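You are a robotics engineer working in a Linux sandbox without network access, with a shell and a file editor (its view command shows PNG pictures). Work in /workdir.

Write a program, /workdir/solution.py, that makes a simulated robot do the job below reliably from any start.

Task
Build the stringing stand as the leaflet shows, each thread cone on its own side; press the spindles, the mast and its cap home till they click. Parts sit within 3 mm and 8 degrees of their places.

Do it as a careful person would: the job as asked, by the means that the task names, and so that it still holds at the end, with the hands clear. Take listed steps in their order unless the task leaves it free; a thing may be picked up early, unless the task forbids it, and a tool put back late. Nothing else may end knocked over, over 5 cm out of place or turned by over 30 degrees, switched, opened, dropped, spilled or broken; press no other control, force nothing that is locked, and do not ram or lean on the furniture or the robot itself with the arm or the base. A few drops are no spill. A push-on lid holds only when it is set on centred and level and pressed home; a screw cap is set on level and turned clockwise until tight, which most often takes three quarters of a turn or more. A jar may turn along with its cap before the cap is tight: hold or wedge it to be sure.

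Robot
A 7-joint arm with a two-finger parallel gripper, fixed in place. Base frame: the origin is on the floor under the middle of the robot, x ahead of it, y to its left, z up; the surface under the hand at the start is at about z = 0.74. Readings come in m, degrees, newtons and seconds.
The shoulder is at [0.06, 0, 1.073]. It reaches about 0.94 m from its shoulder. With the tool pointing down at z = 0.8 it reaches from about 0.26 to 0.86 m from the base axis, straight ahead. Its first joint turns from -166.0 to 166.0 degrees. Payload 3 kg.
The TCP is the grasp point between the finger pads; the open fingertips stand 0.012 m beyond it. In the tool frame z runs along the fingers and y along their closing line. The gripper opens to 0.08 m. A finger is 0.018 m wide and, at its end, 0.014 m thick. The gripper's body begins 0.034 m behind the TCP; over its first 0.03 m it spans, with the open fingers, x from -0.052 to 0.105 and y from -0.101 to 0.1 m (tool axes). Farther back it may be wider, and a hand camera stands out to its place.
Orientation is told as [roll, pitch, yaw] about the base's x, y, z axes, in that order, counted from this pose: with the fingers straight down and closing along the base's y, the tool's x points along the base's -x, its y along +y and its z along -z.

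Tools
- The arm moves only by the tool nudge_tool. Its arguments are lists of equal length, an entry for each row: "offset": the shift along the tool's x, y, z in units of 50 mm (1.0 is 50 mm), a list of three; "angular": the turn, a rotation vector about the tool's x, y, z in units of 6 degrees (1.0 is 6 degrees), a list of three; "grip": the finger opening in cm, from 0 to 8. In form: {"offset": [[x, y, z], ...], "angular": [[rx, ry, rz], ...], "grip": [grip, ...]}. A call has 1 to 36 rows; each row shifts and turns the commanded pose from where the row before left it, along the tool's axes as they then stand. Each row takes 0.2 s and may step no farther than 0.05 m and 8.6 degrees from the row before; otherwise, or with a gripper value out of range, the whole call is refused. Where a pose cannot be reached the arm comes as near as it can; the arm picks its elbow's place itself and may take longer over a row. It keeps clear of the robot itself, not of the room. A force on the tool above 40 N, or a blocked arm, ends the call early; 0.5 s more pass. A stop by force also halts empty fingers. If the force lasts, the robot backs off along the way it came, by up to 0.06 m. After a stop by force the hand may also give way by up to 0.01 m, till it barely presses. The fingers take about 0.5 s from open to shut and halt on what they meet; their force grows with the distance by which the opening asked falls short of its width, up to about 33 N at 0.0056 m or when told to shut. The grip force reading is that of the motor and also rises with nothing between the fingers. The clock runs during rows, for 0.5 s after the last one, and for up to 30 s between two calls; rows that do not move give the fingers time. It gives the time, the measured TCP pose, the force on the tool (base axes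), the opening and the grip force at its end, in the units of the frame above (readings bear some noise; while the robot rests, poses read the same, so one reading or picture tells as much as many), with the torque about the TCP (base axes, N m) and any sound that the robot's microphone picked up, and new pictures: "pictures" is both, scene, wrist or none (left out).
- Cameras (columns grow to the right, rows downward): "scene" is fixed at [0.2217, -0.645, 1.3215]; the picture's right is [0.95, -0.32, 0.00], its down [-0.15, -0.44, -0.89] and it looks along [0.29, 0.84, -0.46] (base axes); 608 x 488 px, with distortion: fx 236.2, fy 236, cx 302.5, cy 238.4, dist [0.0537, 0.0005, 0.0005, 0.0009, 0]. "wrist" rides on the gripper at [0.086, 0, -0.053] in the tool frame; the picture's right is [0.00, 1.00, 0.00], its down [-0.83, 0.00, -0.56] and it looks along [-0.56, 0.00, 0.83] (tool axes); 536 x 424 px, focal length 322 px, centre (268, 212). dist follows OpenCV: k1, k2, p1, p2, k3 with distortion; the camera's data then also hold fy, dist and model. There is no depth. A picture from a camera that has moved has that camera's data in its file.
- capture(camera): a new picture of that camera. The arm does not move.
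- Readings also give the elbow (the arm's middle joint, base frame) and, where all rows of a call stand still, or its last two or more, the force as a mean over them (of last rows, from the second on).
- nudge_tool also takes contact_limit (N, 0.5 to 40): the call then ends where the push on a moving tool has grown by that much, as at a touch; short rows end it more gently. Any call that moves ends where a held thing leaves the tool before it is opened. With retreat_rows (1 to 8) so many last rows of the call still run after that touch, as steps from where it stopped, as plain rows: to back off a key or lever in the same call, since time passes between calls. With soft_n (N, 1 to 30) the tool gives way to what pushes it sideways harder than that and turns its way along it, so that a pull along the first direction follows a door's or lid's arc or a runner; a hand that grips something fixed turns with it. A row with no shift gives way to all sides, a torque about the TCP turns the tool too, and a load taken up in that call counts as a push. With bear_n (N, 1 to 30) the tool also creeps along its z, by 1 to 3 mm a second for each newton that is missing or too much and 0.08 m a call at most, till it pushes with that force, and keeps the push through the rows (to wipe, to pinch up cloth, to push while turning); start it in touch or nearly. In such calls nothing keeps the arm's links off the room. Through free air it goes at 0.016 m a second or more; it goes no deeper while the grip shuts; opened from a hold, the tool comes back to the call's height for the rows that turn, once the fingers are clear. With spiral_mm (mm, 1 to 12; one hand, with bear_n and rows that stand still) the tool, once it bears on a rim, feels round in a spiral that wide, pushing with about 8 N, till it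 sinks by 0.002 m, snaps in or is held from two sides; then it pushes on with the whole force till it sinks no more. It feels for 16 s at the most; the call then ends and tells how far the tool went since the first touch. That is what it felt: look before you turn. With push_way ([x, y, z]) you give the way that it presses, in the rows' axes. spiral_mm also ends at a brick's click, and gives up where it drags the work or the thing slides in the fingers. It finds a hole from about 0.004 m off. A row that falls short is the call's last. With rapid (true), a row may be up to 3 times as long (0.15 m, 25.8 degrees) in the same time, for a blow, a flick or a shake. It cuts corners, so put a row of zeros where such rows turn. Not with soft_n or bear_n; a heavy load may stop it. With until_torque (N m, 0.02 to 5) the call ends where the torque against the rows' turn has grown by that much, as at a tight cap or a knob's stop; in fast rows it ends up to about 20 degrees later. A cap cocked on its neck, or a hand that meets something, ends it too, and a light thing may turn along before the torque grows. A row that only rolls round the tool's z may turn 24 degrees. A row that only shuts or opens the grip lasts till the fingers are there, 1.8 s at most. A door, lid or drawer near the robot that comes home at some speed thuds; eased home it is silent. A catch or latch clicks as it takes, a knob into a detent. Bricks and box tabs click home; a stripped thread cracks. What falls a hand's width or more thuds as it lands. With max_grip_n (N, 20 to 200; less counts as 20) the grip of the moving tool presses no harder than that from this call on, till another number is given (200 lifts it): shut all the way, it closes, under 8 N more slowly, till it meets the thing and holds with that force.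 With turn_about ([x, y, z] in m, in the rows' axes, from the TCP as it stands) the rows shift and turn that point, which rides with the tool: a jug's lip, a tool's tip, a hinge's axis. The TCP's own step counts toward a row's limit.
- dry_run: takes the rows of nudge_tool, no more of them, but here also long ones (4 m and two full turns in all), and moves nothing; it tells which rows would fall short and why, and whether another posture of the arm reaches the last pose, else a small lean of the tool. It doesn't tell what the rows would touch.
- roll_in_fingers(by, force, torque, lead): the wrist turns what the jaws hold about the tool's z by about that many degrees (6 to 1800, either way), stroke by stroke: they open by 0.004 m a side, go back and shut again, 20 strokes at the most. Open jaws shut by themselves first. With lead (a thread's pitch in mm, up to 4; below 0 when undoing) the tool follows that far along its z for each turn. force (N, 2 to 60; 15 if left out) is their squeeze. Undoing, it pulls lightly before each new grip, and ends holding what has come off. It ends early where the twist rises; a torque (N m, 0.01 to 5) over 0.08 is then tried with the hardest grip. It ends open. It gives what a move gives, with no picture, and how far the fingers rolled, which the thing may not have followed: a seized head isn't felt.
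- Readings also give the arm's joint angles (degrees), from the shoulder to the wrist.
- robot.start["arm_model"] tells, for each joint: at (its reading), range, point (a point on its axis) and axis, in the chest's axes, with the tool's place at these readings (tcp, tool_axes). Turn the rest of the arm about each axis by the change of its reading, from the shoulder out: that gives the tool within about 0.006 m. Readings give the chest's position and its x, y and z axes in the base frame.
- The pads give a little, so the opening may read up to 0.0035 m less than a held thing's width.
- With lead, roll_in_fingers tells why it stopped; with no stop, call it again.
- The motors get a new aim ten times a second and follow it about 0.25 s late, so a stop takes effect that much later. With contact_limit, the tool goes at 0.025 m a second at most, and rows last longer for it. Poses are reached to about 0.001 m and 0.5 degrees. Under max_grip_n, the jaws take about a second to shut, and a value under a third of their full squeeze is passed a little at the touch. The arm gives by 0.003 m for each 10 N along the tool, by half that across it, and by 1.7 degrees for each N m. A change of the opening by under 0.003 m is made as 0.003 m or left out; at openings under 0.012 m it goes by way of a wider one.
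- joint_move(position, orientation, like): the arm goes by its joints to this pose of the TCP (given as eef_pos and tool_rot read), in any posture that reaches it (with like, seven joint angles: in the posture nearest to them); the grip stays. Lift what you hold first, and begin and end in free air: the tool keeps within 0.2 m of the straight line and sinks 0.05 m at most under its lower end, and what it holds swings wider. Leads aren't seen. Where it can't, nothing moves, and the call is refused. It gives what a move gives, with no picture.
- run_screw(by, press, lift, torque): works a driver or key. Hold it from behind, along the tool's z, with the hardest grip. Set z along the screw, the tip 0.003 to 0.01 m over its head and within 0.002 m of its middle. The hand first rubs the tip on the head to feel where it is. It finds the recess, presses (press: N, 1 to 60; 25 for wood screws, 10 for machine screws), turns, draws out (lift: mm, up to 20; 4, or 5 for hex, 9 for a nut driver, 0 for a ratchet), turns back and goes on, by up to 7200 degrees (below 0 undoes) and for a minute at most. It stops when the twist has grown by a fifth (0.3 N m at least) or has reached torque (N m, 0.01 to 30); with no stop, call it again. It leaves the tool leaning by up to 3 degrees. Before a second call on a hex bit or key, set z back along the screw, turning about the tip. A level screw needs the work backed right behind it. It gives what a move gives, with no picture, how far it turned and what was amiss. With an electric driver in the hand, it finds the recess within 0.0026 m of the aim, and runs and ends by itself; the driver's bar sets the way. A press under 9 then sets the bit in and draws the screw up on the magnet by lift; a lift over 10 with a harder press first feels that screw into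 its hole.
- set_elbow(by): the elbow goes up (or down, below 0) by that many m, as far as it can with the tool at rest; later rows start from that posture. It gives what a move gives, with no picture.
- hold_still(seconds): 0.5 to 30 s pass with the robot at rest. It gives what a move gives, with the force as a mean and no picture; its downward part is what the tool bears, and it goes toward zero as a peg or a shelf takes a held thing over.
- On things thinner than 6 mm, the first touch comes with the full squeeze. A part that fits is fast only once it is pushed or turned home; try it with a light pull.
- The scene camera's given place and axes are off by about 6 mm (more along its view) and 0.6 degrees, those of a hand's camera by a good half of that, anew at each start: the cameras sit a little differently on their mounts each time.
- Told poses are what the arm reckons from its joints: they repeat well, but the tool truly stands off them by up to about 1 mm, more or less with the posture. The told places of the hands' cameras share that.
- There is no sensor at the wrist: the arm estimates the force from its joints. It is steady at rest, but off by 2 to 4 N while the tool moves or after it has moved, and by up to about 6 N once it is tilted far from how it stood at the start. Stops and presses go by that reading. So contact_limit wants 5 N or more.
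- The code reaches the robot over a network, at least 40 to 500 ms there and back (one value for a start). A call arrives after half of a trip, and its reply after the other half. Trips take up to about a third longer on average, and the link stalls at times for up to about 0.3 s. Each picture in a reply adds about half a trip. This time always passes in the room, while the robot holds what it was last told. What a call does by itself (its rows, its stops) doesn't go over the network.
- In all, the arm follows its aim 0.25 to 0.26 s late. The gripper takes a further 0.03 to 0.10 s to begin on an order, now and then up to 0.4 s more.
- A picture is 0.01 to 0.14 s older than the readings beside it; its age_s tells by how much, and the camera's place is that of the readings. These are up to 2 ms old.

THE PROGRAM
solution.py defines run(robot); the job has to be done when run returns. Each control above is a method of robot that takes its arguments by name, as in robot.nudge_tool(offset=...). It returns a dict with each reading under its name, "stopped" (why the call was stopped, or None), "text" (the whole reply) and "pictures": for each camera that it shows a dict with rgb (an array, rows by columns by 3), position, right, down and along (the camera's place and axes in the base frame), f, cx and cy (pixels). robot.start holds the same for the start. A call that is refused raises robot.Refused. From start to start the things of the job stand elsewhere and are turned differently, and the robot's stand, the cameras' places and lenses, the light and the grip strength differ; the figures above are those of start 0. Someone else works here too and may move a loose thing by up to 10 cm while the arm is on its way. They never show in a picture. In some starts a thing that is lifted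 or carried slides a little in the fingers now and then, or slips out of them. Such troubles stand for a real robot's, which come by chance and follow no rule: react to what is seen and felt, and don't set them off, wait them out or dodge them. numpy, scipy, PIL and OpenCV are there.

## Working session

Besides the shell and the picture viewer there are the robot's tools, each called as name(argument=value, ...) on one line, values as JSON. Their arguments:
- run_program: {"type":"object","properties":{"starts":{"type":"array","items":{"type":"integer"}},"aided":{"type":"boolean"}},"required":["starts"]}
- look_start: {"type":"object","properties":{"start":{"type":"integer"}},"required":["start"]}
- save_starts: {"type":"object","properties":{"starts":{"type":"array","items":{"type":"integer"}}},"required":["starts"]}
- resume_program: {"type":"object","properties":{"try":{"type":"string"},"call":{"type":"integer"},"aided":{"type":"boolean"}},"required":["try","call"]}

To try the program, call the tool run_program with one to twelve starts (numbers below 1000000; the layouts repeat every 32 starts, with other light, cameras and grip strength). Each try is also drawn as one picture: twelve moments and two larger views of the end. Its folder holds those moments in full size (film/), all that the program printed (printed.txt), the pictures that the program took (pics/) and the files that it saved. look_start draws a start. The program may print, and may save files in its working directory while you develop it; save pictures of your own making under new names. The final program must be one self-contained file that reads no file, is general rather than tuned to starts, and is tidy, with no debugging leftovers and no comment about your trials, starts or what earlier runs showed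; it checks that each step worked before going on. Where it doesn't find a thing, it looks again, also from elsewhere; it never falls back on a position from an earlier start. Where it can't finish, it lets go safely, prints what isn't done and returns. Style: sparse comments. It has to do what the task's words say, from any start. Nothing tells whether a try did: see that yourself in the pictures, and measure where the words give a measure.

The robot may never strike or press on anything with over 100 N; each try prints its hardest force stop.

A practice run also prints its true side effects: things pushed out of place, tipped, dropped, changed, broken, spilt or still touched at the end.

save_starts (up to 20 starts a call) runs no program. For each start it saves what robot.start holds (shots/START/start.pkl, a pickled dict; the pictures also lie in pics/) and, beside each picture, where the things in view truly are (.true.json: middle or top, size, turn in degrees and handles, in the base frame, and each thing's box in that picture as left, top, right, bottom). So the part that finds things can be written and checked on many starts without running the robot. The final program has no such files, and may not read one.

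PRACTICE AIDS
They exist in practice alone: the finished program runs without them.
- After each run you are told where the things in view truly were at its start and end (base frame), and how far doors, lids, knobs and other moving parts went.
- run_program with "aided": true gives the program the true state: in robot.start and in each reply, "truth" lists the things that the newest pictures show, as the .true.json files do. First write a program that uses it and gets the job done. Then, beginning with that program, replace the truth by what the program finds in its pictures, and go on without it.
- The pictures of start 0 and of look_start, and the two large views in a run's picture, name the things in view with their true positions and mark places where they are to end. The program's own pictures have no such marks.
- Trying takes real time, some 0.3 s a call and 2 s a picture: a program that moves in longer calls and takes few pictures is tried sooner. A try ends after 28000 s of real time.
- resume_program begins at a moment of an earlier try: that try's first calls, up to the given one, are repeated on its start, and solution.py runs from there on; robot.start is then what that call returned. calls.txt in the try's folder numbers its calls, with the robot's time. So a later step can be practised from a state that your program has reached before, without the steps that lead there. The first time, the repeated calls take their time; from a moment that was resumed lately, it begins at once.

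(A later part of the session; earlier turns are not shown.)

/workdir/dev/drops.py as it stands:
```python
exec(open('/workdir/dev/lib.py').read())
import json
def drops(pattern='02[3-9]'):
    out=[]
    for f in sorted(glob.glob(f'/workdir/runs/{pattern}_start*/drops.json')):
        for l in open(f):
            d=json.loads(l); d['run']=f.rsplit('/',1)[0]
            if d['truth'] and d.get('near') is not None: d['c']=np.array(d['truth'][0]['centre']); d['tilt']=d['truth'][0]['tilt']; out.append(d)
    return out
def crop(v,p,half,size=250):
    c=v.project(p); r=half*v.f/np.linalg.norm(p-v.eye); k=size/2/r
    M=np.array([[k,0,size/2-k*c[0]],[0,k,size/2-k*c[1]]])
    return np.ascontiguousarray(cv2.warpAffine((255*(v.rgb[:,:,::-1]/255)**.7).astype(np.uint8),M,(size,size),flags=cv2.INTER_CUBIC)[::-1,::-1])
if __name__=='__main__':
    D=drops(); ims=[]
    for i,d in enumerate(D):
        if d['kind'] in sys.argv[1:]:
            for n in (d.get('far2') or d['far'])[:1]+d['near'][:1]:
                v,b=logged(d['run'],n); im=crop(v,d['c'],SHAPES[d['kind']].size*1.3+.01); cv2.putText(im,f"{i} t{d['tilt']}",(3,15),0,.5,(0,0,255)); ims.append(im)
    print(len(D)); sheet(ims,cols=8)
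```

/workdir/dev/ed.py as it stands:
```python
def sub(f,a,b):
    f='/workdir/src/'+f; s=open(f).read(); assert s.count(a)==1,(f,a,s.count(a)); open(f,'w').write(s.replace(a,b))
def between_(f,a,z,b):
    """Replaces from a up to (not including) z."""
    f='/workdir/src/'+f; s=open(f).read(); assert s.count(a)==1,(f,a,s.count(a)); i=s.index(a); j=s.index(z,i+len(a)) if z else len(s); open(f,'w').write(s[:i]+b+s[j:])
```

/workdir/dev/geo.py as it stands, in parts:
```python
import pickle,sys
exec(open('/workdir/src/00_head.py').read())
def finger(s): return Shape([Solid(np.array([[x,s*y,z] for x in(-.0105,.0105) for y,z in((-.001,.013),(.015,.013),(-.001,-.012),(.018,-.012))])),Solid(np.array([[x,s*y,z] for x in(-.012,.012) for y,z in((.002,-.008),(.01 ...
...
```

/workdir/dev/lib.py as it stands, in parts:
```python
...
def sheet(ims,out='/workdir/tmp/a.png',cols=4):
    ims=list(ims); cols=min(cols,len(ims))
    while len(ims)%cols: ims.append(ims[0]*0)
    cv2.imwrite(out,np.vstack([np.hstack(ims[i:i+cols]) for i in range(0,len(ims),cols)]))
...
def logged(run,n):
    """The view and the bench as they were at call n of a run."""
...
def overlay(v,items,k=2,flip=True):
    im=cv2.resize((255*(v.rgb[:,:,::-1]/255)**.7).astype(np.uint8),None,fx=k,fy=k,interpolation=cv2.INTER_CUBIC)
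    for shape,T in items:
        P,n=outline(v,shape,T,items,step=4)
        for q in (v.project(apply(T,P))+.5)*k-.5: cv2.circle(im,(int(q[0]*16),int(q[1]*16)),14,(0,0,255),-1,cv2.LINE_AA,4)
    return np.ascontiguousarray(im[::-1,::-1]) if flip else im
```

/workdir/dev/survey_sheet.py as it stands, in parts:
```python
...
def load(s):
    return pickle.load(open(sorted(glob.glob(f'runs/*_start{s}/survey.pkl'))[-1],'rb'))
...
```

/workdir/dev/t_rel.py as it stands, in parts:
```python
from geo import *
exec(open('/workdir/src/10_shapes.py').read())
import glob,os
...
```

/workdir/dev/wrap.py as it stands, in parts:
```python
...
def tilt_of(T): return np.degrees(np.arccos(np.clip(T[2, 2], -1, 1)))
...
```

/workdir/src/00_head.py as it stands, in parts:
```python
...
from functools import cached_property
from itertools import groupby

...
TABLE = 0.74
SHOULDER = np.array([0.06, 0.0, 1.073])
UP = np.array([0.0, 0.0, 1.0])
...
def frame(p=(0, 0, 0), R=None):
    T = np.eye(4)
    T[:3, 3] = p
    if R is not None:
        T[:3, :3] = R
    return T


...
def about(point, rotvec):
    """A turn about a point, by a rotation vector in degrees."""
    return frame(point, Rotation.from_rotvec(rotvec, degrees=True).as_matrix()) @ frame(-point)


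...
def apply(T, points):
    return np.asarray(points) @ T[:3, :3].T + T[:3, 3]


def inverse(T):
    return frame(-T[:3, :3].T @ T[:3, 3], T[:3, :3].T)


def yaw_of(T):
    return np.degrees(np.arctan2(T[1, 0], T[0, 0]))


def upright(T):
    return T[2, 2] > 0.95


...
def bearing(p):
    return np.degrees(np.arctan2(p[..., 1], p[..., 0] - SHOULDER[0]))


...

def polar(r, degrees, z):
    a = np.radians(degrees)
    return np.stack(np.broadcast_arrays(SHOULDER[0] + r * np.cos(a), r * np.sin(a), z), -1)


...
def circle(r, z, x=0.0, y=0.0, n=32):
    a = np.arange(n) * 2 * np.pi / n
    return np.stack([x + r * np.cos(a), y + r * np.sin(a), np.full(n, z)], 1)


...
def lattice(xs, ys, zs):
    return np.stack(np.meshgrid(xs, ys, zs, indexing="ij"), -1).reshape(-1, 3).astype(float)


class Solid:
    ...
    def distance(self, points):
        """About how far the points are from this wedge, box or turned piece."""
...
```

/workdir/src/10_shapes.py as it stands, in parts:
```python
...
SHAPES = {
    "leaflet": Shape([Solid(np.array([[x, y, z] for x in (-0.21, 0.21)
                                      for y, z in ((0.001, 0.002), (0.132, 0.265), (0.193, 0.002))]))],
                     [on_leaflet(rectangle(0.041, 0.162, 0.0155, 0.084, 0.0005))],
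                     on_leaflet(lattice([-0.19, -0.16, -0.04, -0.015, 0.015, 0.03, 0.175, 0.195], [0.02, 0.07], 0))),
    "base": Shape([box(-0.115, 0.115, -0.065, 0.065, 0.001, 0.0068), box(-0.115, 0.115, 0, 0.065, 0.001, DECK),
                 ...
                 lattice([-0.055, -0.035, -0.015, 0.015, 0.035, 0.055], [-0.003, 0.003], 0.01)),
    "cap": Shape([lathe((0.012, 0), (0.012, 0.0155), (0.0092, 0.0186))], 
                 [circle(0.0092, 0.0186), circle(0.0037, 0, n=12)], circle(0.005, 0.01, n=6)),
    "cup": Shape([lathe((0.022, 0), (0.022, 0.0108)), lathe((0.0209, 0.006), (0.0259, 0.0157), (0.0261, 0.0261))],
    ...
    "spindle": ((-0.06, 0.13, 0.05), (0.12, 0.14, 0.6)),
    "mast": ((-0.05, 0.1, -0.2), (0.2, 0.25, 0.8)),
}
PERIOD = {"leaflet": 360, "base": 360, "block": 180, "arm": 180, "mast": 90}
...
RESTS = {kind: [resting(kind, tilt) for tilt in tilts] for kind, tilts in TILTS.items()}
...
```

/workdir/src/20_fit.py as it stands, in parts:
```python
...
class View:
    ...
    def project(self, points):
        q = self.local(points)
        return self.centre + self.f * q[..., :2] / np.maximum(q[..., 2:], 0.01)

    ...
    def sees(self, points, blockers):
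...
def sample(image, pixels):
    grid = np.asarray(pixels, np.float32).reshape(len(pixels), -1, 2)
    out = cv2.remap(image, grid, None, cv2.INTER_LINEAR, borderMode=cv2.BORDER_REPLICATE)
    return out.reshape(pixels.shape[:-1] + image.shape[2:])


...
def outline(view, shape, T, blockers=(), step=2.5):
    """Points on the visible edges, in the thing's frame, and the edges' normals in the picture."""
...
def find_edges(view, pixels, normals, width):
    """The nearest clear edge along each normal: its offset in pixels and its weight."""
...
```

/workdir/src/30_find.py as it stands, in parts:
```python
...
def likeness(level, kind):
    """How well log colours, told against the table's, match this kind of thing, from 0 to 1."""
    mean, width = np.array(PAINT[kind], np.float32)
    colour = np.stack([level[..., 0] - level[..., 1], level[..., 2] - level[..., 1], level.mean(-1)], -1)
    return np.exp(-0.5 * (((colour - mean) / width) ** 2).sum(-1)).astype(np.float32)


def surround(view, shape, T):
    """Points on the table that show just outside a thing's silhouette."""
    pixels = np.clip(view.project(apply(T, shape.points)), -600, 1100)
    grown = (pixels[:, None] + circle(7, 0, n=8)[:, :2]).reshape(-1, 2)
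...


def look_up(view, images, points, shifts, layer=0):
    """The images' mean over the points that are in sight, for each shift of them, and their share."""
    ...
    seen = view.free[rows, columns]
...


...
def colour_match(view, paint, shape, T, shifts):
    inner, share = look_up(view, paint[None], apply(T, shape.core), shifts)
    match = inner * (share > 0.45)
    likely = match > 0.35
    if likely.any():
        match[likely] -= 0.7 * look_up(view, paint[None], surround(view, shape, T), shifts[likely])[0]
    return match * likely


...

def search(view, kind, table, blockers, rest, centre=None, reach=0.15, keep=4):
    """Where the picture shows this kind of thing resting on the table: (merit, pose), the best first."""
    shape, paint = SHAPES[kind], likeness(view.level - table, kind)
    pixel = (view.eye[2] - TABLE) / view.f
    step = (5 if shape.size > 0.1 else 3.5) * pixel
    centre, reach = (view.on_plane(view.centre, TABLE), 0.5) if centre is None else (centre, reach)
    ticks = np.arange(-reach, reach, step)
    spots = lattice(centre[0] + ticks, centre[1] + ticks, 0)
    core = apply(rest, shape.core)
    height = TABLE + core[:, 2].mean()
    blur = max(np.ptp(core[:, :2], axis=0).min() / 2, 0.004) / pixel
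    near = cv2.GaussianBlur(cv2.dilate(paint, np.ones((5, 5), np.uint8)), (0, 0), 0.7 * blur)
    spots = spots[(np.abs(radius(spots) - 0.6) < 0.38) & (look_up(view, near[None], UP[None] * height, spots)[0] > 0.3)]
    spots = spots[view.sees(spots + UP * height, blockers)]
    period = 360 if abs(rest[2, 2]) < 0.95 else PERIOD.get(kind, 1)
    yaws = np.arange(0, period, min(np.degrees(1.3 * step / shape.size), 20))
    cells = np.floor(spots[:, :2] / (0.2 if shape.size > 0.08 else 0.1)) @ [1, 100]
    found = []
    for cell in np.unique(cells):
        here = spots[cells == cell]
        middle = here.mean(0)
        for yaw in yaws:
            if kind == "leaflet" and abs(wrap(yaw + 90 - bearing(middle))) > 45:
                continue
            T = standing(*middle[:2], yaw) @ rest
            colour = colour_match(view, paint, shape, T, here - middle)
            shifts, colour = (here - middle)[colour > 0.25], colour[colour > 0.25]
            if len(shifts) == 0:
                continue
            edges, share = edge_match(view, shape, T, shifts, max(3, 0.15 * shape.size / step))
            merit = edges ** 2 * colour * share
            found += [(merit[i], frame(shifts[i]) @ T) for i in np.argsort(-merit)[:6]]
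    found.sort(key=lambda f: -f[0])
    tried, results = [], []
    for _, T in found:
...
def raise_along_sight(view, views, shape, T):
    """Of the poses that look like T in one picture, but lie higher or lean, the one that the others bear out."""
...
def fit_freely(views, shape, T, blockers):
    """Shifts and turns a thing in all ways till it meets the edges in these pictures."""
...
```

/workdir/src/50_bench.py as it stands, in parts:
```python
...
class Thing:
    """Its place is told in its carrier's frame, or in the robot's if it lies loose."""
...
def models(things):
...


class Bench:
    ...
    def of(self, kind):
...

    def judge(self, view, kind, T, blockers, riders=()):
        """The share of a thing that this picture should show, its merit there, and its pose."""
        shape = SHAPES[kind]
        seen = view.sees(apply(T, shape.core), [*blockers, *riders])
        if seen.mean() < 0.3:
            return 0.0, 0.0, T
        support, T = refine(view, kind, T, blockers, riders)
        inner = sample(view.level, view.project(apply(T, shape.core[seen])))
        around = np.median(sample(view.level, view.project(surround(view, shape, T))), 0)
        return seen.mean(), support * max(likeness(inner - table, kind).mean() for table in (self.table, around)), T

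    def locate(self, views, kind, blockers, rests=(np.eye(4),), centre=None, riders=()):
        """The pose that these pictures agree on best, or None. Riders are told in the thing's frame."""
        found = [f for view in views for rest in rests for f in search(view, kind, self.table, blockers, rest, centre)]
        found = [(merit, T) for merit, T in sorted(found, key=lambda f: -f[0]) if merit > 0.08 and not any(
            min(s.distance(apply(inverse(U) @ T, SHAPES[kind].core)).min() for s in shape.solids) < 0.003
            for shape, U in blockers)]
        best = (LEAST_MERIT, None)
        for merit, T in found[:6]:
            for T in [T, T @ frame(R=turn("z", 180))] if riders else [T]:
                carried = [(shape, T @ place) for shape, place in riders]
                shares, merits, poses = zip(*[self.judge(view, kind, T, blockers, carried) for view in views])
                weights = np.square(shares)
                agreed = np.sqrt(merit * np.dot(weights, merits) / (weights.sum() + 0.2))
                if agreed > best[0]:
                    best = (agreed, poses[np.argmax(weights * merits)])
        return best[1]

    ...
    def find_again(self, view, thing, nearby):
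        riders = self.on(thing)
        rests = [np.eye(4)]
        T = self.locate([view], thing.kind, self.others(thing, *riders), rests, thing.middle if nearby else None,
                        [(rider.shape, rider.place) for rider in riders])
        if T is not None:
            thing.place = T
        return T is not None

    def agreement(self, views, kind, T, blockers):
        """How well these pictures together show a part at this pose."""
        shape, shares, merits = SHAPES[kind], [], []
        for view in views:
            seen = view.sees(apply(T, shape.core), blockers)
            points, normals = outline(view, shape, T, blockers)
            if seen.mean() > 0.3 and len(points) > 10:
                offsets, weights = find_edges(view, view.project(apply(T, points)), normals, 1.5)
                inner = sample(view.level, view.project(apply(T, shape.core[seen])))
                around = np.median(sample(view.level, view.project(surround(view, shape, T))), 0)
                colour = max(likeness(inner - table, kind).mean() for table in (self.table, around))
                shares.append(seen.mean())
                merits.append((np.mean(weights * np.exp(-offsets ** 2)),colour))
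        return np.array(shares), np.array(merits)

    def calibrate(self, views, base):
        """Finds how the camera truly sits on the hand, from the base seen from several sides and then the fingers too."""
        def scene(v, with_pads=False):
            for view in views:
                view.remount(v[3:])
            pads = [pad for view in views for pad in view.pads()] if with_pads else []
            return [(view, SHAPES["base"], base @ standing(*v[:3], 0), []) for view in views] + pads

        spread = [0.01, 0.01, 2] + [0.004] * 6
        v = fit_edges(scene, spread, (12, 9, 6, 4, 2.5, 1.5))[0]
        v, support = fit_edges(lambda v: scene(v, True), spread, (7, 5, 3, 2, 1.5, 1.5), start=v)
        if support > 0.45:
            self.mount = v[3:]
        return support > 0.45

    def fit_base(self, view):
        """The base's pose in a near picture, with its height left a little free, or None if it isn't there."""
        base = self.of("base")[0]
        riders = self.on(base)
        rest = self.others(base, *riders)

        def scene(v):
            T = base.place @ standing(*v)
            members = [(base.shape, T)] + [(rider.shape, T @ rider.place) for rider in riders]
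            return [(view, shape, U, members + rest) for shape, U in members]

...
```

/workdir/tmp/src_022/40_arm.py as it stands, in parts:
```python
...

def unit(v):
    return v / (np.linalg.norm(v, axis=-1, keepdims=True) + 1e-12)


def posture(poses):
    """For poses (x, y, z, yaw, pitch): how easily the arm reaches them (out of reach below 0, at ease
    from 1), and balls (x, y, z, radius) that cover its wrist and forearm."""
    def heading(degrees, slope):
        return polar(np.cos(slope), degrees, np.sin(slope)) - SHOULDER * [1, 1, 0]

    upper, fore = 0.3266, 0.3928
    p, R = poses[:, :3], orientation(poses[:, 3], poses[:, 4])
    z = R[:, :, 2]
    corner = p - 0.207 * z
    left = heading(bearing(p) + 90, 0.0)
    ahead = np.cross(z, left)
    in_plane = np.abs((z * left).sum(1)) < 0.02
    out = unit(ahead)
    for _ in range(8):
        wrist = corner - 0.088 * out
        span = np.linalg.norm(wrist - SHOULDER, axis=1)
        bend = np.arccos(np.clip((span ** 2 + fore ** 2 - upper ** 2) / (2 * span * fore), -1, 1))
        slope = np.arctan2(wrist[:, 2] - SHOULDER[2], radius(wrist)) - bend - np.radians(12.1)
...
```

View /workdir/tmp/spindle.png

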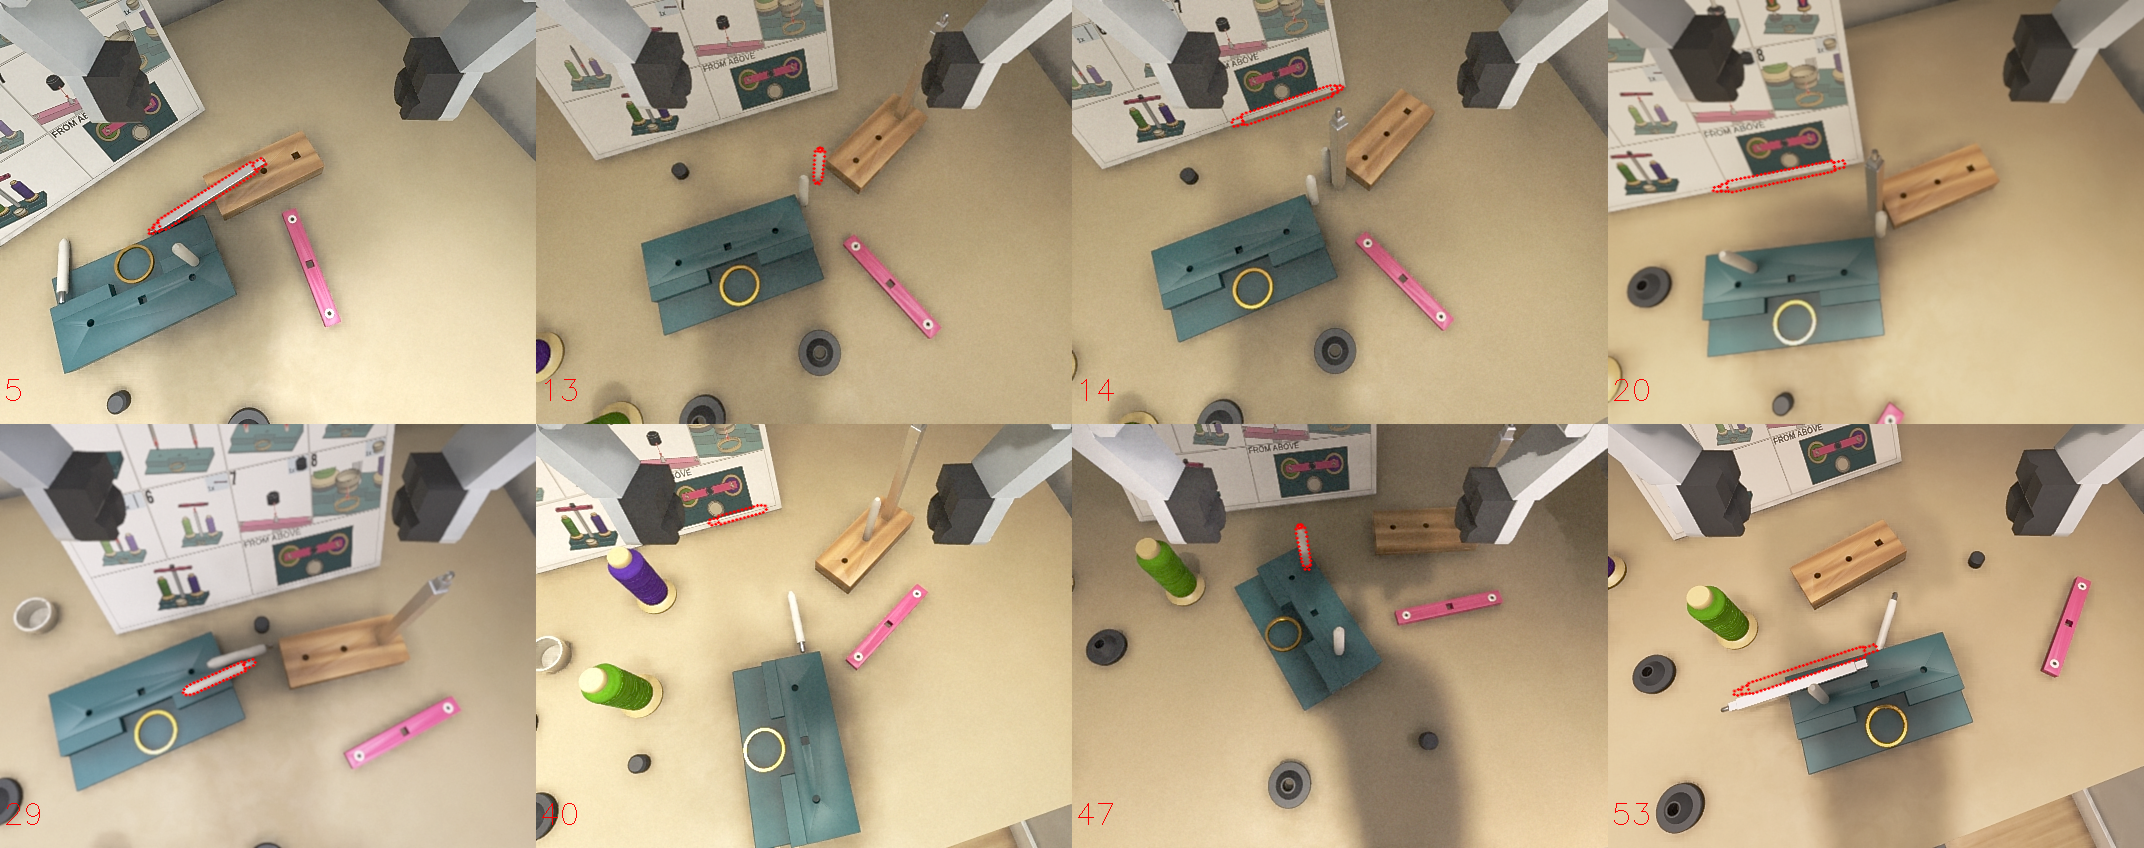

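```bash
cd /workdir && export OMP_NUM_THREADS=1 && python3 - <<'E'
exec(open('/workdir/dev/ed.py').read())
sub('30_find.py','''        match[likely] -= 0.7 * look_up(''','''        match[likely] *= 1 - 0.7 * look_up(''')
sub('30_find.py','''[colour > 0.25], colour[colour > 0.25]''','''[colour > least], colour[colour > least]''')
sub('30_find.py','''reach=0.15, keep=4):''','''reach=0.15, least=0.25, keep=4):''')
between_('50_bench.py','    def agreement(','    def calibrate(','''    def agreement(self, views, kind, T, blockers):
        """How well these pictures together show a part at this pose, and how much of their edges it explains."""
        shape, found = SHAPES[kind], [(0.55, 0, 0, 0)]
        for view in views:
            seen = view.sees(apply(T, shape.core), blockers)
            points, normals = outline(view, shape, T, blockers)
            if seen.mean() > 0.3 and len(points) > 10:
                offsets, weights = find_edges(view, view.project(apply(T, points)), normals, 1.5)
                met = weights * np.exp(-offsets ** 2)
                found.append((seen.mean(), met.mean(), self.colour(view, kind, T, seen), (met - 0.25).sum()))
        shares, support, colour, explained = np.transpose(found)
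        weights = shares ** 2 / (shares ** 2).sum()
        return weights @ support, weights @ colour, explained.sum()

    def colour(self, view, kind, T, seen):
        shape = SHAPES[kind]
        inner = sample(view.level, view.project(apply(T, shape.core[seen])))
        around = np.median(sample(view.level, view.project(surround(view, shape, T))), 0)
        return max(likeness(inner - table, kind).mean() for table in (self.table, around))

    def possible(self, part, T):
        """Whether a part could be at this pose for all the other things."""
        core = apply(T, part.shape.core)
        leaflet = self.of("leaflet")[0]
        below = apply(inverse(leaflet.pose), core * [1, 1, 0] + UP * (TABLE + 0.004))
        return np.median(leaflet.shape.solids[0].distance(below)) > 0.002 and all(
            np.median(np.min([s.distance(apply(inverse(U), core)) for s in shape.solids], 0)) > 0.002 for shape, U in self.others(part))

    def fallen_poses(self, views, part, near=None, guesses=(), keep=8):
        kind, shape, others = part.kind, part.shape, self.others(part)
        tall = models(thing for thing in self.things if thing is not part and thing.kind not in ("base", "block"))
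        centre, height = (None, 0.012) if near is None else (apply(near, shape.middle), apply(near, shape.points)[:, 2].min() - TABLE)
        found = []
        for view in views:
            for rest in RESTS[kind]:
                for merit, T in search(view, kind, self.table, tall, frame(UP * height) @ rest, centre, 0.03, 0.12, 4 if near is not None else 8):
                    match, T = raise_along_sight(view, views, shape, T)
                    if self.possible(part, T):
                        found.append((match ** 3 * merit, T))
        starts = []
        for _, T in sorted(found, key=lambda f: -f[0]):
            if all(np.linalg.norm(T[:3, 2:] - U[:3, 2:], axis=0) @ [0.02, 1] > 0.005 for U in starts):
                starts.append(T)
        return [*guesses, *starts[:keep]]

    def rank(self, views, part, starts):
        others = self.others(part)
        fits = [fit_freely(views, part.shape, T, others) for T in starts]
        return [(*self.agreement(views, part.kind, T, others), T) for T in fits if self.possible(part, T)]

''')
sub('50_bench.py','''        inner = sample(view.level, view.project(apply(T, shape.core[seen])))
        around = np.median(sample(view.level, view.project(surround(view, shape, T))), 0)
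        return seen.mean(), support * max(likeness(inner - table, kind).mean() for table in (self.table, around)), T''','''        return seen.mean(), support * self.colour(view, kind, T, seen), T''')
sub('10_shapes.py','''"mast": ((-0.05, 0.1, -0.2), (0.2, 0.25, 0.8)),''','''"mast": ((-0.08, 0.2, -0.1), (0.2, 0.3, 1.0)),''')
E
cat > dev/t_cand4.py <<'E'
exec(open('/workdir/dev/drops.py').read().split("if __name__")[0])
D=drops(); R={}
for i in range(int(sys.argv[1]),len(D),2):
    d=D[i]; kind=d['kind']; t0=time.time()
    L=[logged(d['run'],n) for n in d.get('far2') or d['far']]; views=[l[0] for l in L]; b=L[0][1]; part=b.things[d['index']]
    far=b.rank(views,part,b.fallen_poses(views,part)); t1=time.time()
    good=[f for f in far if np.linalg.norm(apply(f[3],part.shape.middle)-d['c'])<.02]; near=[]
    if good and i not in (14,20,26):
        T=max(good,key=lambda f:f[0]*f[1])[3]; nv=[logged(d['run'],n)[0] for n in d['near']]
        near=b.rank(nv+views,part,b.fallen_poses(nv,part,T,[T]))
        near=[(*f,b.agreement(nv,kind,f[3],b.others(part))) for f in near]
    R[i]=(far,near,t1-t0,time.time()-t1)
pickle.dump(R,open(f'/workdir/tmp/cand{sys.argv[1]}.pkl','wb'))
E
time (python3 dev/t_cand4.py 0 & python3 dev/t_cand4.py 1; wait)
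cat > dev/t_cand5.py <<'E'
exec(open('/workdir/dev/drops.py').read().split("if __name__")[0])
D=drops(); R=pickle.load(open('/workdir/tmp/cand0.pkl','rb')); R.update(pickle.load(open('/workdir/tmp/cand1.pkl','rb')))
for i,d in sorted(enumerate(D),key=lambda x:x[1]['kind']):
    far,near,t0,t1=R[i]; sh=SHAPES[d['kind']]
    e=lambda f:np.linalg.norm(apply(f[3],sh.middle)-d['c']); ok=lambda f:e(f)<.007 and abs(tilt_of(f[3])-d['tilt'])<12
    s=lambda f:'(s%.2f c%.2f x%.0f e%.0f t%.0f z%.0f)'%(*f[:3],e(f)*1e3,tilt_of(f[3]),(apply(f[3],sh.points)[:,2].min()-TABLE)*1e3)
    far=sorted(far,key=lambda f:-f[0]**2*f[1]); near=sorted(near,key=lambda f:-f[2])
    g=[f for f in far if e(f)<.02][:1]; bad=[f for f in far if e(f)>.02][:1]
    print(i,d['kind'],d['tilt'],'%.0f+%.0fs'%(t0,t1),'F:' if far and e(far[0])<.02 else 'F!!',*['%.2f/%.2f'%f[:2] for f in g+bad],'N:' if near and ok(near[0]) else 'N!!',*map(s,[f for f in near if ok(f)][:1]+[f for f in near if not ok(f)][:1]))
E
python3 dev/t_cand5.py
```

```text
Still running in the background as job /tmp/bash_jobs.1000/4ad4aafaaca3 (pid 7247).
```

```bash
ps aux | grep t_cand | head -4; sleep 240; cat /tmp/bash_jobs.1000/4ad4aafaaca3/stdout /tmp/bash_jobs.1000/4ad4aafaaca3/stderr
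```

```text
agent     7468  0.0  0.0   4320  2668 ?        S    17:59   0:00 grep t_cand
0 arm 7 7+9s F: 0.59/0.81 0.43/0.71 N: (s0.61 c0.77 x483 e1 t7 z-0) (s0.46 c0.76 x169 e5 t93 z-7)
9 arm 5 6+5s F: 0.57/0.71 0.34/0.77 N: (s0.60 c0.66 x469 e1 t5 z1) (s0.48 c0.72 x161 e6 t97 z-9)
27 arm 0 6+6s F: 0.50/0.86 0.41/0.80 N: (s0.54 c0.84 x404 e1 t1 z-1) (s0.40 c0.83 x141 e11 t98 z5)
58 arm 90 3+5s F: 0.57/0.81 N: (s0.54 c0.83 x275 e2 t89 z0) (s0.45 c0.67 x205 e9 t91 z1)
1 cap 90 6+4s F: 0.62/0.82 N: (s0.66 c0.82 x115 e0 t90 z-0) (s0.32 c0.82 x21 e1 t5 z2)
7 cap 0 6+3s F: 0.74/0.83 N: (s0.67 c0.78 x160 e1 t0 z-0) (s0.60 c0.77 x101 e4 t180 z-3)
10 cap 0 4+4s F: 0.42/0.86 N: (s0.43 c0.76 x71 e1 t1 z27) (s0.33 c0.76 x26 e2 t179 z25)
16 cap 0 4+2s F: 0.62/0.79 N: (s0.59 c0.83 x130 e1 t0 z1) (s0.58 c0.81 x94 e3 t179 z-2)
22 cap 180 6+4s F!! 0.26/0.80 0.31/0.88 N!! (s0.23 c0.55 x-3 e4 t99 z8)
24 cap 0 5+3s F: 0.59/0.86 N: (s0.59 c0.87 x132 e0 t1 z0) (s0.58 c0.87 x97 e3 t179 z-3)
32 cap 0 6+4s F: 0.53/0.74 N: (s0.49 c0.61 x106 e1 t1 z28) (s0.44 c0.60 x65 e2 t179 z25)
38 cap 90 5+3s F: 0.70/0.79 N: (s0.67 c0.78 x124 e1 t90 z-1) (s0.33 c0.79 x22 e4 t172 z-2)
44 cap 90 5+2s F: 0.68/0.84 N: (s0.62 c0.83 x118 e0 t91 z0) (s0.33 c0.81 x19 e6 t168 z-4)
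50 cap 0 8+5s F: 0.34/0.72 0.26/0.70 N: (s0.33 c0.65 x38 e1 t1 z27) (s0.31 c0.65 x21 e3 t179 z24)
57 cap 0 6+3s F: 0.57/0.86 N: (s0.59 c0.83 x151 e1 t0 z0) (s0.59 c0.81 x107 e4 t179 z-3)
59 cap 0 6+3s F: 0.62/0.84 N: (s0.57 c0.82 x122 e1 t0 z1) (s0.56 c0.82 x92 e3 t179 z-2)
2 cup 0 19+6s F: 0.56/0.68 0.21/0.75 N: (s0.58 c0.66 x611 e1 t0 z-0) (s0.43 c0.65 x198 e8 t172 z4)
8 cup 0 12+4s F: 0.61/0.34 0.27/0.57 N: (s0.64 c0.26 x799 e0 t0 z15) (s0.43 c0.20 x205 e7 t171 z17)
11 cup 0 16+5s F: 0.52/0.68 0.21/0.64 N: (s0.52 c0.67 x515 e1 t2 z-0) (s0.41 c0.65 x158 e12 t171 z8)
17 cup 0 8+3s F: 0.57/0.69 0.19/0.73 N: (s0.58 c0.69 x573 e1 t1 z-0) (s0.39 c0.64 x117 e4 t172 z-1)
23 cup 0 19+6s F: 0.52/0.41 0.20/0.50 N: (s0.51 c0.28 x518 e1 t1 z8) (s0.38 c0.29 x126 e5 t171 z8)
25 cup 0 23+6s F: 0.56/0.71 0.22/0.71 N: (s0.57 c0.72 x610 e1 t0 z0) (s0.48 c0.70 x223 e3 t174 z-0)
33 cup 0 16+5s F: 0.53/0.29 0.29/0.67 N!! (s0.46 c0.26 x231 e3 t174 z26)
39 cup 166 20+10s F: 0.58/0.80 0.19/0.82 N: (s0.65 c0.78 x429 e2 t167 z1) (s0.32 c0.75 x129 e8 t9 z-6)
45 cup 0 15+4s F: 0.54/0.68 0.20/0.61 N: (s0.57 c0.66 x623 e1 t1 z0) (s0.40 c0.65 x155 e6 t166 z0)
51 cup 12 23+6s F: 0.58/0.70 0.19/0.34 N: (s0.44 c0.73 x334 e4 t10 z-2) (s0.48 c0.73 x232 e12 t170 z12)
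56 cup 18 17+3s F: 0.54/0.27 0.32/0.66 N: (s0.43 c0.20 x341 e4 t16 z5) (s0.42 c0.20 x192 e8 t174 z19)
60 cup 0 12+6s F: 0.55/0.77 N: (s0.56 c0.69 x604 e2 t0 z1) (s0.37 c0.70 x124 e7 t167 z1)
55 lime 0 5+12s F: 0.65/0.60 0.14/0.31 N: (s0.58 c0.66 x422 e1 t0 z-0) (s0.12 c0.43 x-128 e31 t96 z7)
5 mast 104 98+14s F: 0.48/0.88 0.40/0.88 N: (s0.45 c0.90 x241 e2 t103 z6) (s0.40 c0.90 x190 e12 t77 z6)
14 mast 0 92+0s F: 0.36/0.74 0.31/0.88 N!!
20 mast 0 98+0s F: 0.28/0.68 N!!
26 mast 0 119+0s F: 0.32/0.59 0.27/0.83 N!!
30 mast 90 90+13s F: 0.49/0.87 N: (s0.47 c0.87 x259 e2 t90 z28) (s0.44 c0.88 x241 e9 t90 z29)
36 mast 91 132+15s F: 0.56/0.63 N: (s0.50 c0.73 x309 e1 t91 z26) (s0.45 c0.73 x245 e12 t89 z26)
42 mast 83 128+14s F: 0.48/0.83 0.38/0.81 N: (s0.48 c0.86 x273 e0 t83 z11) (s0.44 c0.86 x226 e5 t97 z11)
48 mast 90 120+19s F: 0.62/0.87 N: (s0.60 c0.91 x394 e2 t91 z-1) (s0.54 c0.91 x331 e11 t90 z-0)
53 mast 90 127+17s F: 0.63/0.61 0.52/0.62 N: (s0.51 c0.73 x267 e1 t90 z24) (s0.45 c0.73 x213 e10 t89 z24)
6 seat 0 6+6s F: 0.68/0.72 0.31/0.73 N: (s0.66 c0.77 x566 e1 t0 z-0) (s0.65 c0.74 x247 e11 t178 z-11)
15 seat 0 5+4s F: 0.42/0.82 N: (s0.40 c0.72 x220 e1 t1 z15) (s0.34 c0.71 x57 e9 t168 z5)
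21 seat 0 5+5s F: 0.64/0.82 0.19/0.61 N: (s0.61 c0.82 x513 e1 t1 z-1) (s0.59 c0.78 x215 e11 t177 z-12)
31 seat 0 5+8s F: 0.66/0.78 0.31/0.67 N: (s0.64 c0.80 x580 e1 t0 z0) (s0.63 c0.78 x241 e11 t177 z-11)
37 seat 12 7+7s F: 0.66/0.85 0.20/0.47 N: (s0.64 c0.79 x564 e1 t12 z-0) (s0.59 c0.77 x214 e11 t166 z-7)
43 seat 0 7+5s F: 0.69/0.57 0.28/0.69 N: (s0.68 c0.71 x615 e1 t0 z0) (s0.65 c0.67 x248 e10 t176 z-11)
49 seat 0 8+7s F: 0.65/0.77 0.26/0.62 N: (s0.59 c0.80 x457 e0 t0 z0) (s0.62 c0.77 x222 e10 t177 z-11)
54 seat 158 4+6s F: 0.60/0.85 0.28/0.61 N!! (s0.60 c0.82 x228 e2 t157 z-1) (s0.41 c0.82 x235 e8 t18 z3)
3 spindle 0 38+5s F: 0.68/0.85 0.20/0.33 N: (s0.69 c0.81 x235 e1 t0 z26) (s0.49 c0.74 x112 e7 t0 z18)
4 spindle 106 35+5s F: 0.58/0.85 0.60/0.73 N: (s0.65 c0.83 x268 e1 t106 z-1) (s0.55 c0.78 x208 e1 t74 z-0)
12 spindle 0 42+5s F: 0.50/0.86 0.36/0.79 N: (s0.52 c0.79 x133 e1 t0 z-0) (s0.12 c0.70 x-58 e28 t89 z21)
13 spindle 0 36+6s F!! 0.45/0.82 0.49/0.85 N: (s0.57 c0.81 x161 e1 t0 z-0) (s0.33 c0.83 x59 e15 t0 z14)
18 spindle 0 27+5s F: 0.59/0.72 0.15/0.42 N: (s0.53 c0.64 x175 e2 t0 z27) (s0.13 c0.33 x-46 e16 t0 z21)
19 spindle 0 27+4s F: 0.48/0.68 0.43/0.59 N: (s0.48 c0.64 x106 e1 t0 z0) (s0.25 c0.67 x9 e18 t0 z17)
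28 spindle 90 42+7s F: 0.63/0.85 N: (s0.62 c0.87 x272 e2 t90 z27) (s0.52 c0.87 x195 e9 t91 z27)
29 spindle 68 38+9s F!! 0.58/0.86 0.62/0.83 N!! (s0.63 c0.85 x282 e2 t68 z2) (s0.64 c0.87 x307 e43 t90 z28)
34 spindle 90 56+6s F: 0.62/0.65 N: (s0.66 c0.65 x308 e1 t90 z26) (s0.55 c0.62 x226 e8 t90 z26)
35 spindle 0 65+6s F: 0.69/0.65 0.64/0.53 N: (s0.69 c0.72 x223 e1 t0 z12) (s0.10 c0.40 x-53 e16 t0 z21)
40 spindle 90 33+6s F: 0.40/0.74 0.31/0.83 N: (s0.49 c0.74 x179 e1 t90 z-0) (s0.40 c0.75 x121 e9 t90 z-0)
41 spindle 90 35+6s F: 0.44/0.83 0.37/0.87 N: (s0.49 c0.78 x164 e1 t90 z-0) (s0.40 c0.77 x103 e9 t90 z-0)
46 spindle 0 39+6s F: 0.67/0.73 0.33/0.63 N: (s0.70 c0.77 x239 e1 t0 z26) (s0.17 c0.42 x-38 e63 t62 z-2)
47 spindle 0 46+5s F!! 0.67/0.62 0.64/0.69 N: (s0.74 c0.69 x226 e1 t0 z13) (s0.10 c0.49 x-37 e43 t3 z-3)
52 spindle 90 51+7s F: 0.49/0.63 N: (s0.55 c0.65 x225 e1 t90 z0) (s0.48 c0.65 x169 e8 t90 z-0)

real	23m27.191s
user	38m25.620s
sys	0m2.580s
```

```bash
cd /workdir && export OMP_NUM_THREADS=1 && cat > dev/t_cand6.py <<'E'
exec(open('/workdir/dev/drops.py').read().split("if __name__")[0])
D=drops(); R=pickle.load(open('/workdir/tmp/cand0.pkl','rb')); R.update(pickle.load(open('/workdir/tmp/cand1.pkl','rb'))); ims=[]
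for i in map(int,sys.argv[1:]):
    d=D[i]; far=R[i][0]; sh=SHAPES[d['kind']]
    f=max([f for f in far if np.linalg.norm(apply(f[3],sh.middle)-d['c'])>.02],key=lambda f:f[0]**2*f[1])
    v,b=logged(d['run'],(d.get('far2') or d['far'])[0]); im=overlay(v,[(sh,f[3])],1); cv2.putText(im,'%d %s s%.2f'%(i,d['kind'],f[0]),(3,400),0,1,(0,0,255)); ims.append(im)
sheet(ims)
E
python3 dev/t_cand6.py 5 14 26 12 19 40 22 56
```

```text
(no output)
```

View /workdir/tmp/a.png

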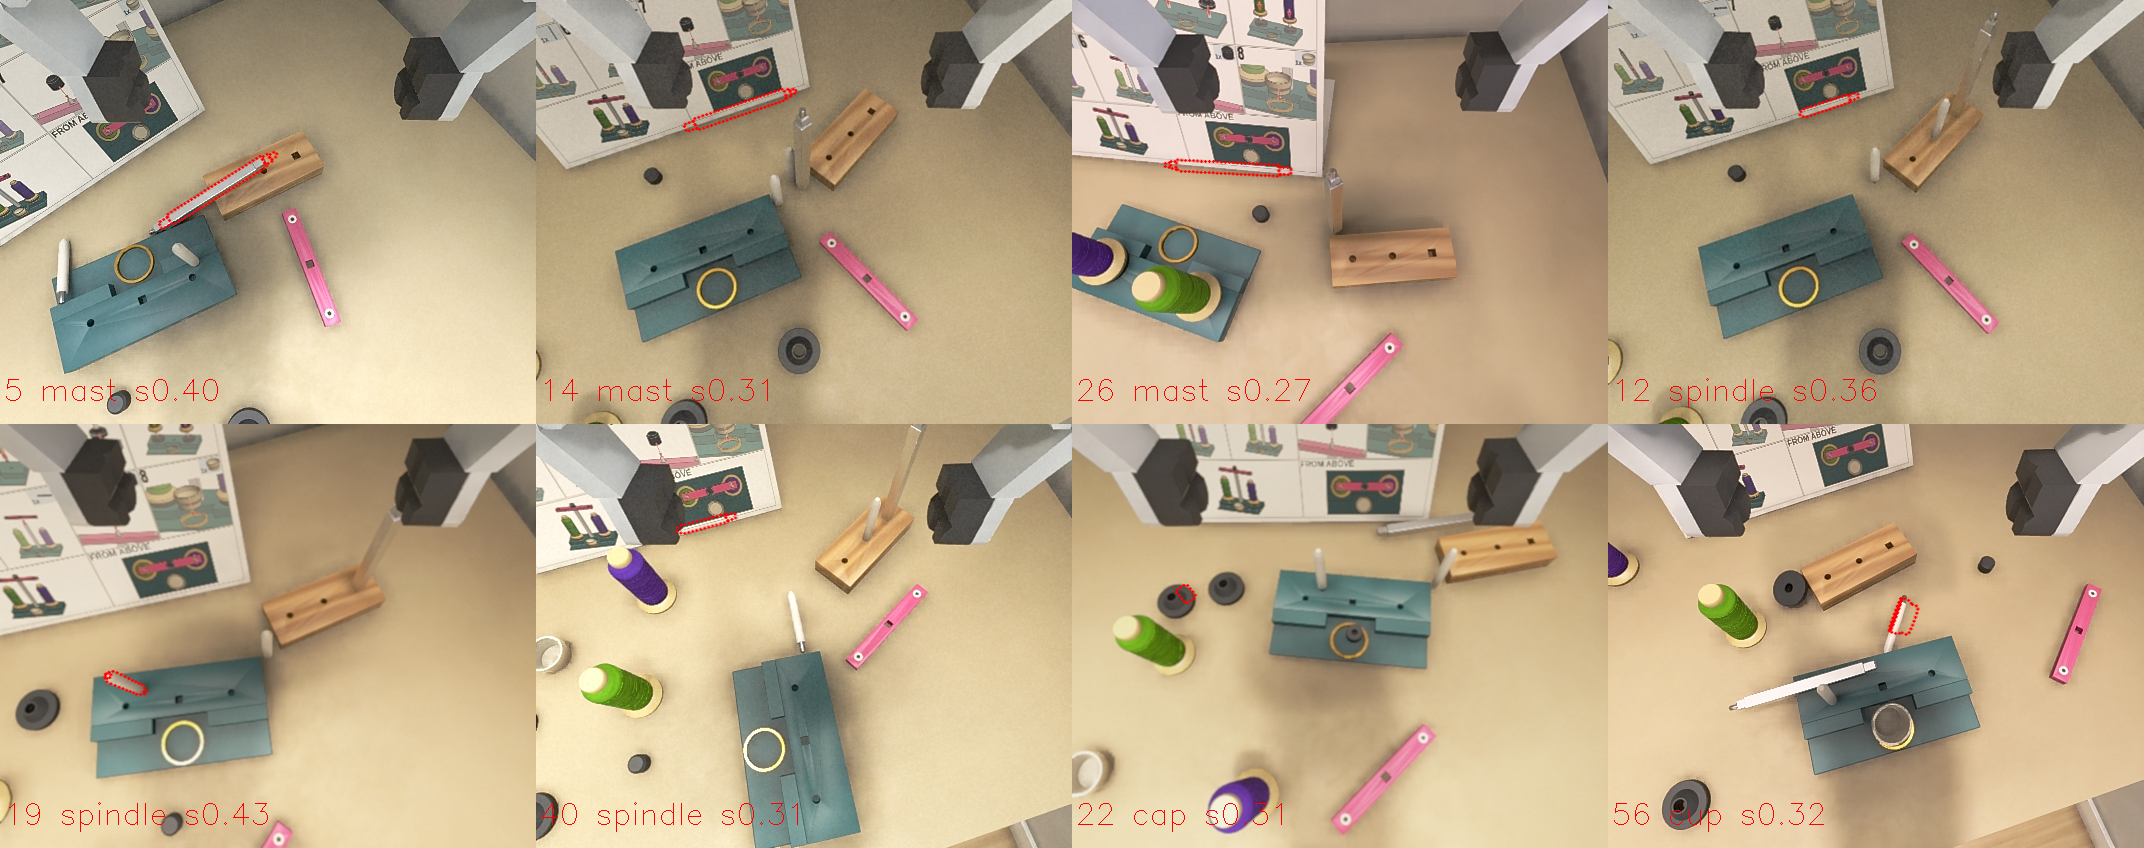

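```bash
cd /workdir && export OMP_NUM_THREADS=1 && python3 - <<'E'
exec(open('/workdir/dev/ed.py').read())
sub('00_head.py','from itertools import groupby','from itertools import groupby, product')
sub('00_head.py','''def polar(r, degrees, z):''','''def unit(v):
    return v / (np.linalg.norm(v, axis=-1, keepdims=True) + 1e-12)


def heading(degrees, slope=0.0):
    return polar(np.cos(slope), degrees, np.sin(slope)) - SHOULDER * [1, 1, 0]


def azimuth(v):
    return np.degrees(np.arctan2(v[..., 1], v[..., 0]))


def polar(r, degrees, z):''')
sub('00_head.py','''def yaw_of(T):
    return np.degrees(np.arctan2(T[1, 0], T[0, 0]))


def upright(T):
    return T[2, 2] > 0.95
''','''def yaw_of(T):
    return azimuth(T[:3, 0])


def tilt_of(T):
    return np.degrees(np.arccos(np.clip(T[2, 2], -1, 1)))
''')
sub('00_head.py','''    return np.degrees(np.arctan2(p[..., 1], p[..., 0] - SHOULDER[0]))''','''    return azimuth(p[..., :2] - SHOULDER[:2])''')
sub('40_arm.py','''def unit(v):
    return v / (np.linalg.norm(v, axis=-1, keepdims=True) + 1e-12)


''','')
sub('40_arm.py','''    def heading(degrees, slope):
        return polar(np.cos(slope), degrees, np.sin(slope)) - SHOULDER * [1, 1, 0]

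''','')
sub('40_arm.py','heading(bearing(p) + 90, 0.0)','heading(bearing(p) + 90)')
sub('10_shapes.py','''circle(0.005, 0.01, n=6)),''','''lattice([-0.004, 0.004], [-0.004, 0.004], [0.006, 0.013])),''')
sub('10_shapes.py','''0.0186))], 
''','''0.0186))],
''')
sub('30_find.py','''    period = 360 if abs(rest[2, 2]) < 0.95 else PERIOD.get(kind, 1)''','''    period = 360 if abs(rest[2, 2]) < 0.95 else PERIOD.get(kind, 1)''')
between_('50_bench.py','    def agreement(','    def calibrate(','''    def agreement(self, views, part, T):
        """How well these pictures together bear out a part's outline at this pose, and its merit against other poses."""
        others, found = self.others(part), [(0.55, 0, 0, 0)]
        for view in views:
            seen = view.sees(apply(T, part.shape.core), others)
            points, normals = outline(view, part.shape, T, others)
            if seen.mean() > 0.3 and len(points) > 10:
                offsets, weights = find_edges(view, view.project(apply(T, points)), normals, 1.5)
                met = weights * np.exp(-offsets ** 2)
                found.append((seen.mean(), met.mean(), self.colour(view, part.kind, T, seen), (met - 0.2).sum()))
        shares, supports, colours, explained = np.transpose(found)
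        support, colour = np.average([supports, colours], 1, shares ** 2)
        return support, support * np.sqrt(colour) * explained.sum()

    def sightings(self, views, part, centre, reach, height=0.012):
        """Poses round a spot, of any height and tilt, at which the pictures may show a fallen part."""
        leaflet = self.of("leaflet")[0]
        blockers = self.others(part, *self.of("base"), *self.of("block"))
        # The leaflet's white margin looks like a rod that lies in front of it.
        blockers.append((leaflet.shape, frame(UP * (height + 0.008)) @ leaflet.pose))
        found = []
        for view, rest in product(views, RESTS[part.kind]):
            for merit, T in search(view, part.kind, self.table, blockers, frame(UP * height) @ rest, centre, reach, 0.12):
                match, T = raise_along_sight(view, views, part.shape, T)
                found.append((match ** 3 * merit, T))
        distinct = []
        for _, T in sorted(found, key=lambda f: -f[0]):
            if all(np.linalg.norm(T[:3, 2:] - U[:3, 2:], axis=0) @ [0.02, 1] > 0.005 for U in distinct):
                distinct.append(T)
        return distinct[:8]

    def find_fallen(self, views, part, starts):
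        """Fits a part from each of these poses and keeps the best. False if none is borne out."""
        fits = [fit_freely(views, part.shape, T, self.others(part)) for T in starts]
        rated = [(*self.agreement(views, part, T), T) for T in fits]
        rated = [(merit, T) for support, merit, T in rated if support > 0.26]
        if rated:
            part.place = max(rated, key=lambda fit: fit[0])[1]
        return bool(rated)

    def tell_ends(self, near, far, part):
        """Settles by near pictures just how a fallen part lies, and which end is which."""
        T, views = part.pose, near + far
        turned = about(part.middle, 180 * heading(azimuth(T[:3, 2]) + 90)) @ T
        height = apply(T, part.shape.points)[:, 2].min() - TABLE
        starts = [T, raise_along_sight(views[0], views, part.shape, turned)[1]]
        return self.find_fallen(views, part, starts + self.sightings(near, part, part.middle, 0.03, height))

''')
sub('50_bench.py','''    def judge(''','''    def colour(self, view, kind, T, seen):
        """How well these points of a thing's core match its paint."""
        shape = SHAPES[kind]
        inner = sample(view.level, view.project(apply(T, shape.core[seen])))
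        around = np.median(sample(view.level, view.project(surround(view, shape, T))), 0)
        return max(likeness(inner - table, kind).mean() for table in (self.table, around))

    def judge(''')
between_('50_bench.py','    def locate(','        found = [(merit, T) for merit, T in sorted','''    def locate(self, views, kind, blockers, centre=None, riders=()):
        """The pose on the table that these pictures agree on best, or None. Riders are told in the thing's frame."""
        found = [f for view in views for f in search(view, kind, self.table, blockers, np.eye(4), centre)]
''')
sub('50_bench.py','''        rests = [np.eye(4)]
        T = self.locate([view], thing.kind, self.others(thing, *riders), rests, thing.middle''','''        T = self.locate([view], thing.kind, self.others(thing, *riders), thing.middle''')
E
cat > dev/t_fall.py <<'E'
exec(open('/workdir/dev/drops.py').read().split("if __name__")[0])
D=drops(); sel=[i for i in range(len(D)) if len(sys.argv)<3 or str(i) in sys.argv[2:] or D[i]['kind'] in sys.argv[2:]]
for i in sel[int(sys.argv[1])::2]:
    d=D[i]; kind=d['kind']; t0=time.time()
    L=[logged(d['run'],n) for n in d.get('far2') or d['far']]; views=[l[0] for l in L]; b=L[0][1]; part=b.things[d['index']]
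    for e in D[:i]:
        if e['run']==d['run'] and 'T' not in e:
            try: e['T']=pickle.load(open(f"/workdir/tmp/fall{D.index(e)}.pkl",'rb'))
            except Exception: pass
    if kind!='mast': b.things+=[Thing(e['kind'],e['T']) for e in D[:i] if e['run']==d['run'] and 'T' in e]
    c=d['c'] if 'far2' in d else np.array(d['where'])
    s=lambda vs:'s%.2f m%.0f e%.0f t%.0f'%(*b.agreement(vs,part,part.pose),np.linalg.norm(part.middle-d['c'])*1e3,tilt_of(part.pose))
    ok=b.find_fallen(views,part,b.sightings(views,part,c,.18)); a=s(views); t1=time.time()
    nv=[logged(d['run'],n)[0] for n in d['near']] if i not in (14,20,26) else []
    ok2=ok and b.tell_ends(nv,views,part)
    good=ok2 and np.linalg.norm(part.middle-d['c'])<.005 and abs(tilt_of(part.pose)-d['tilt'])<8
    if good: pickle.dump(part.pose,open(f'/workdir/tmp/fall{i}.pkl','wb'))
    print(i,kind,d['tilt'],'ok ' if good else 'BAD',ok,a,'|',len(nv),ok2,s(nv+views),'%.0f+%.0fs'%(t1-t0,time.time()-t1),flush=True)
E
sed -i '/^def tilt_of/d' dev/lib.py dev/wrap.py
(python3 dev/t_fall.py 0 > tmp/o0 2>&1 & python3 dev/t_fall.py 1 > tmp/o1 2>&1; wait); sort -k2,2 -k1,1n tmp/o0 tmp/o1
```

```text
Still running in the background as job /tmp/bash_jobs.1000/3a97402c03c1 (pid 7616).
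```

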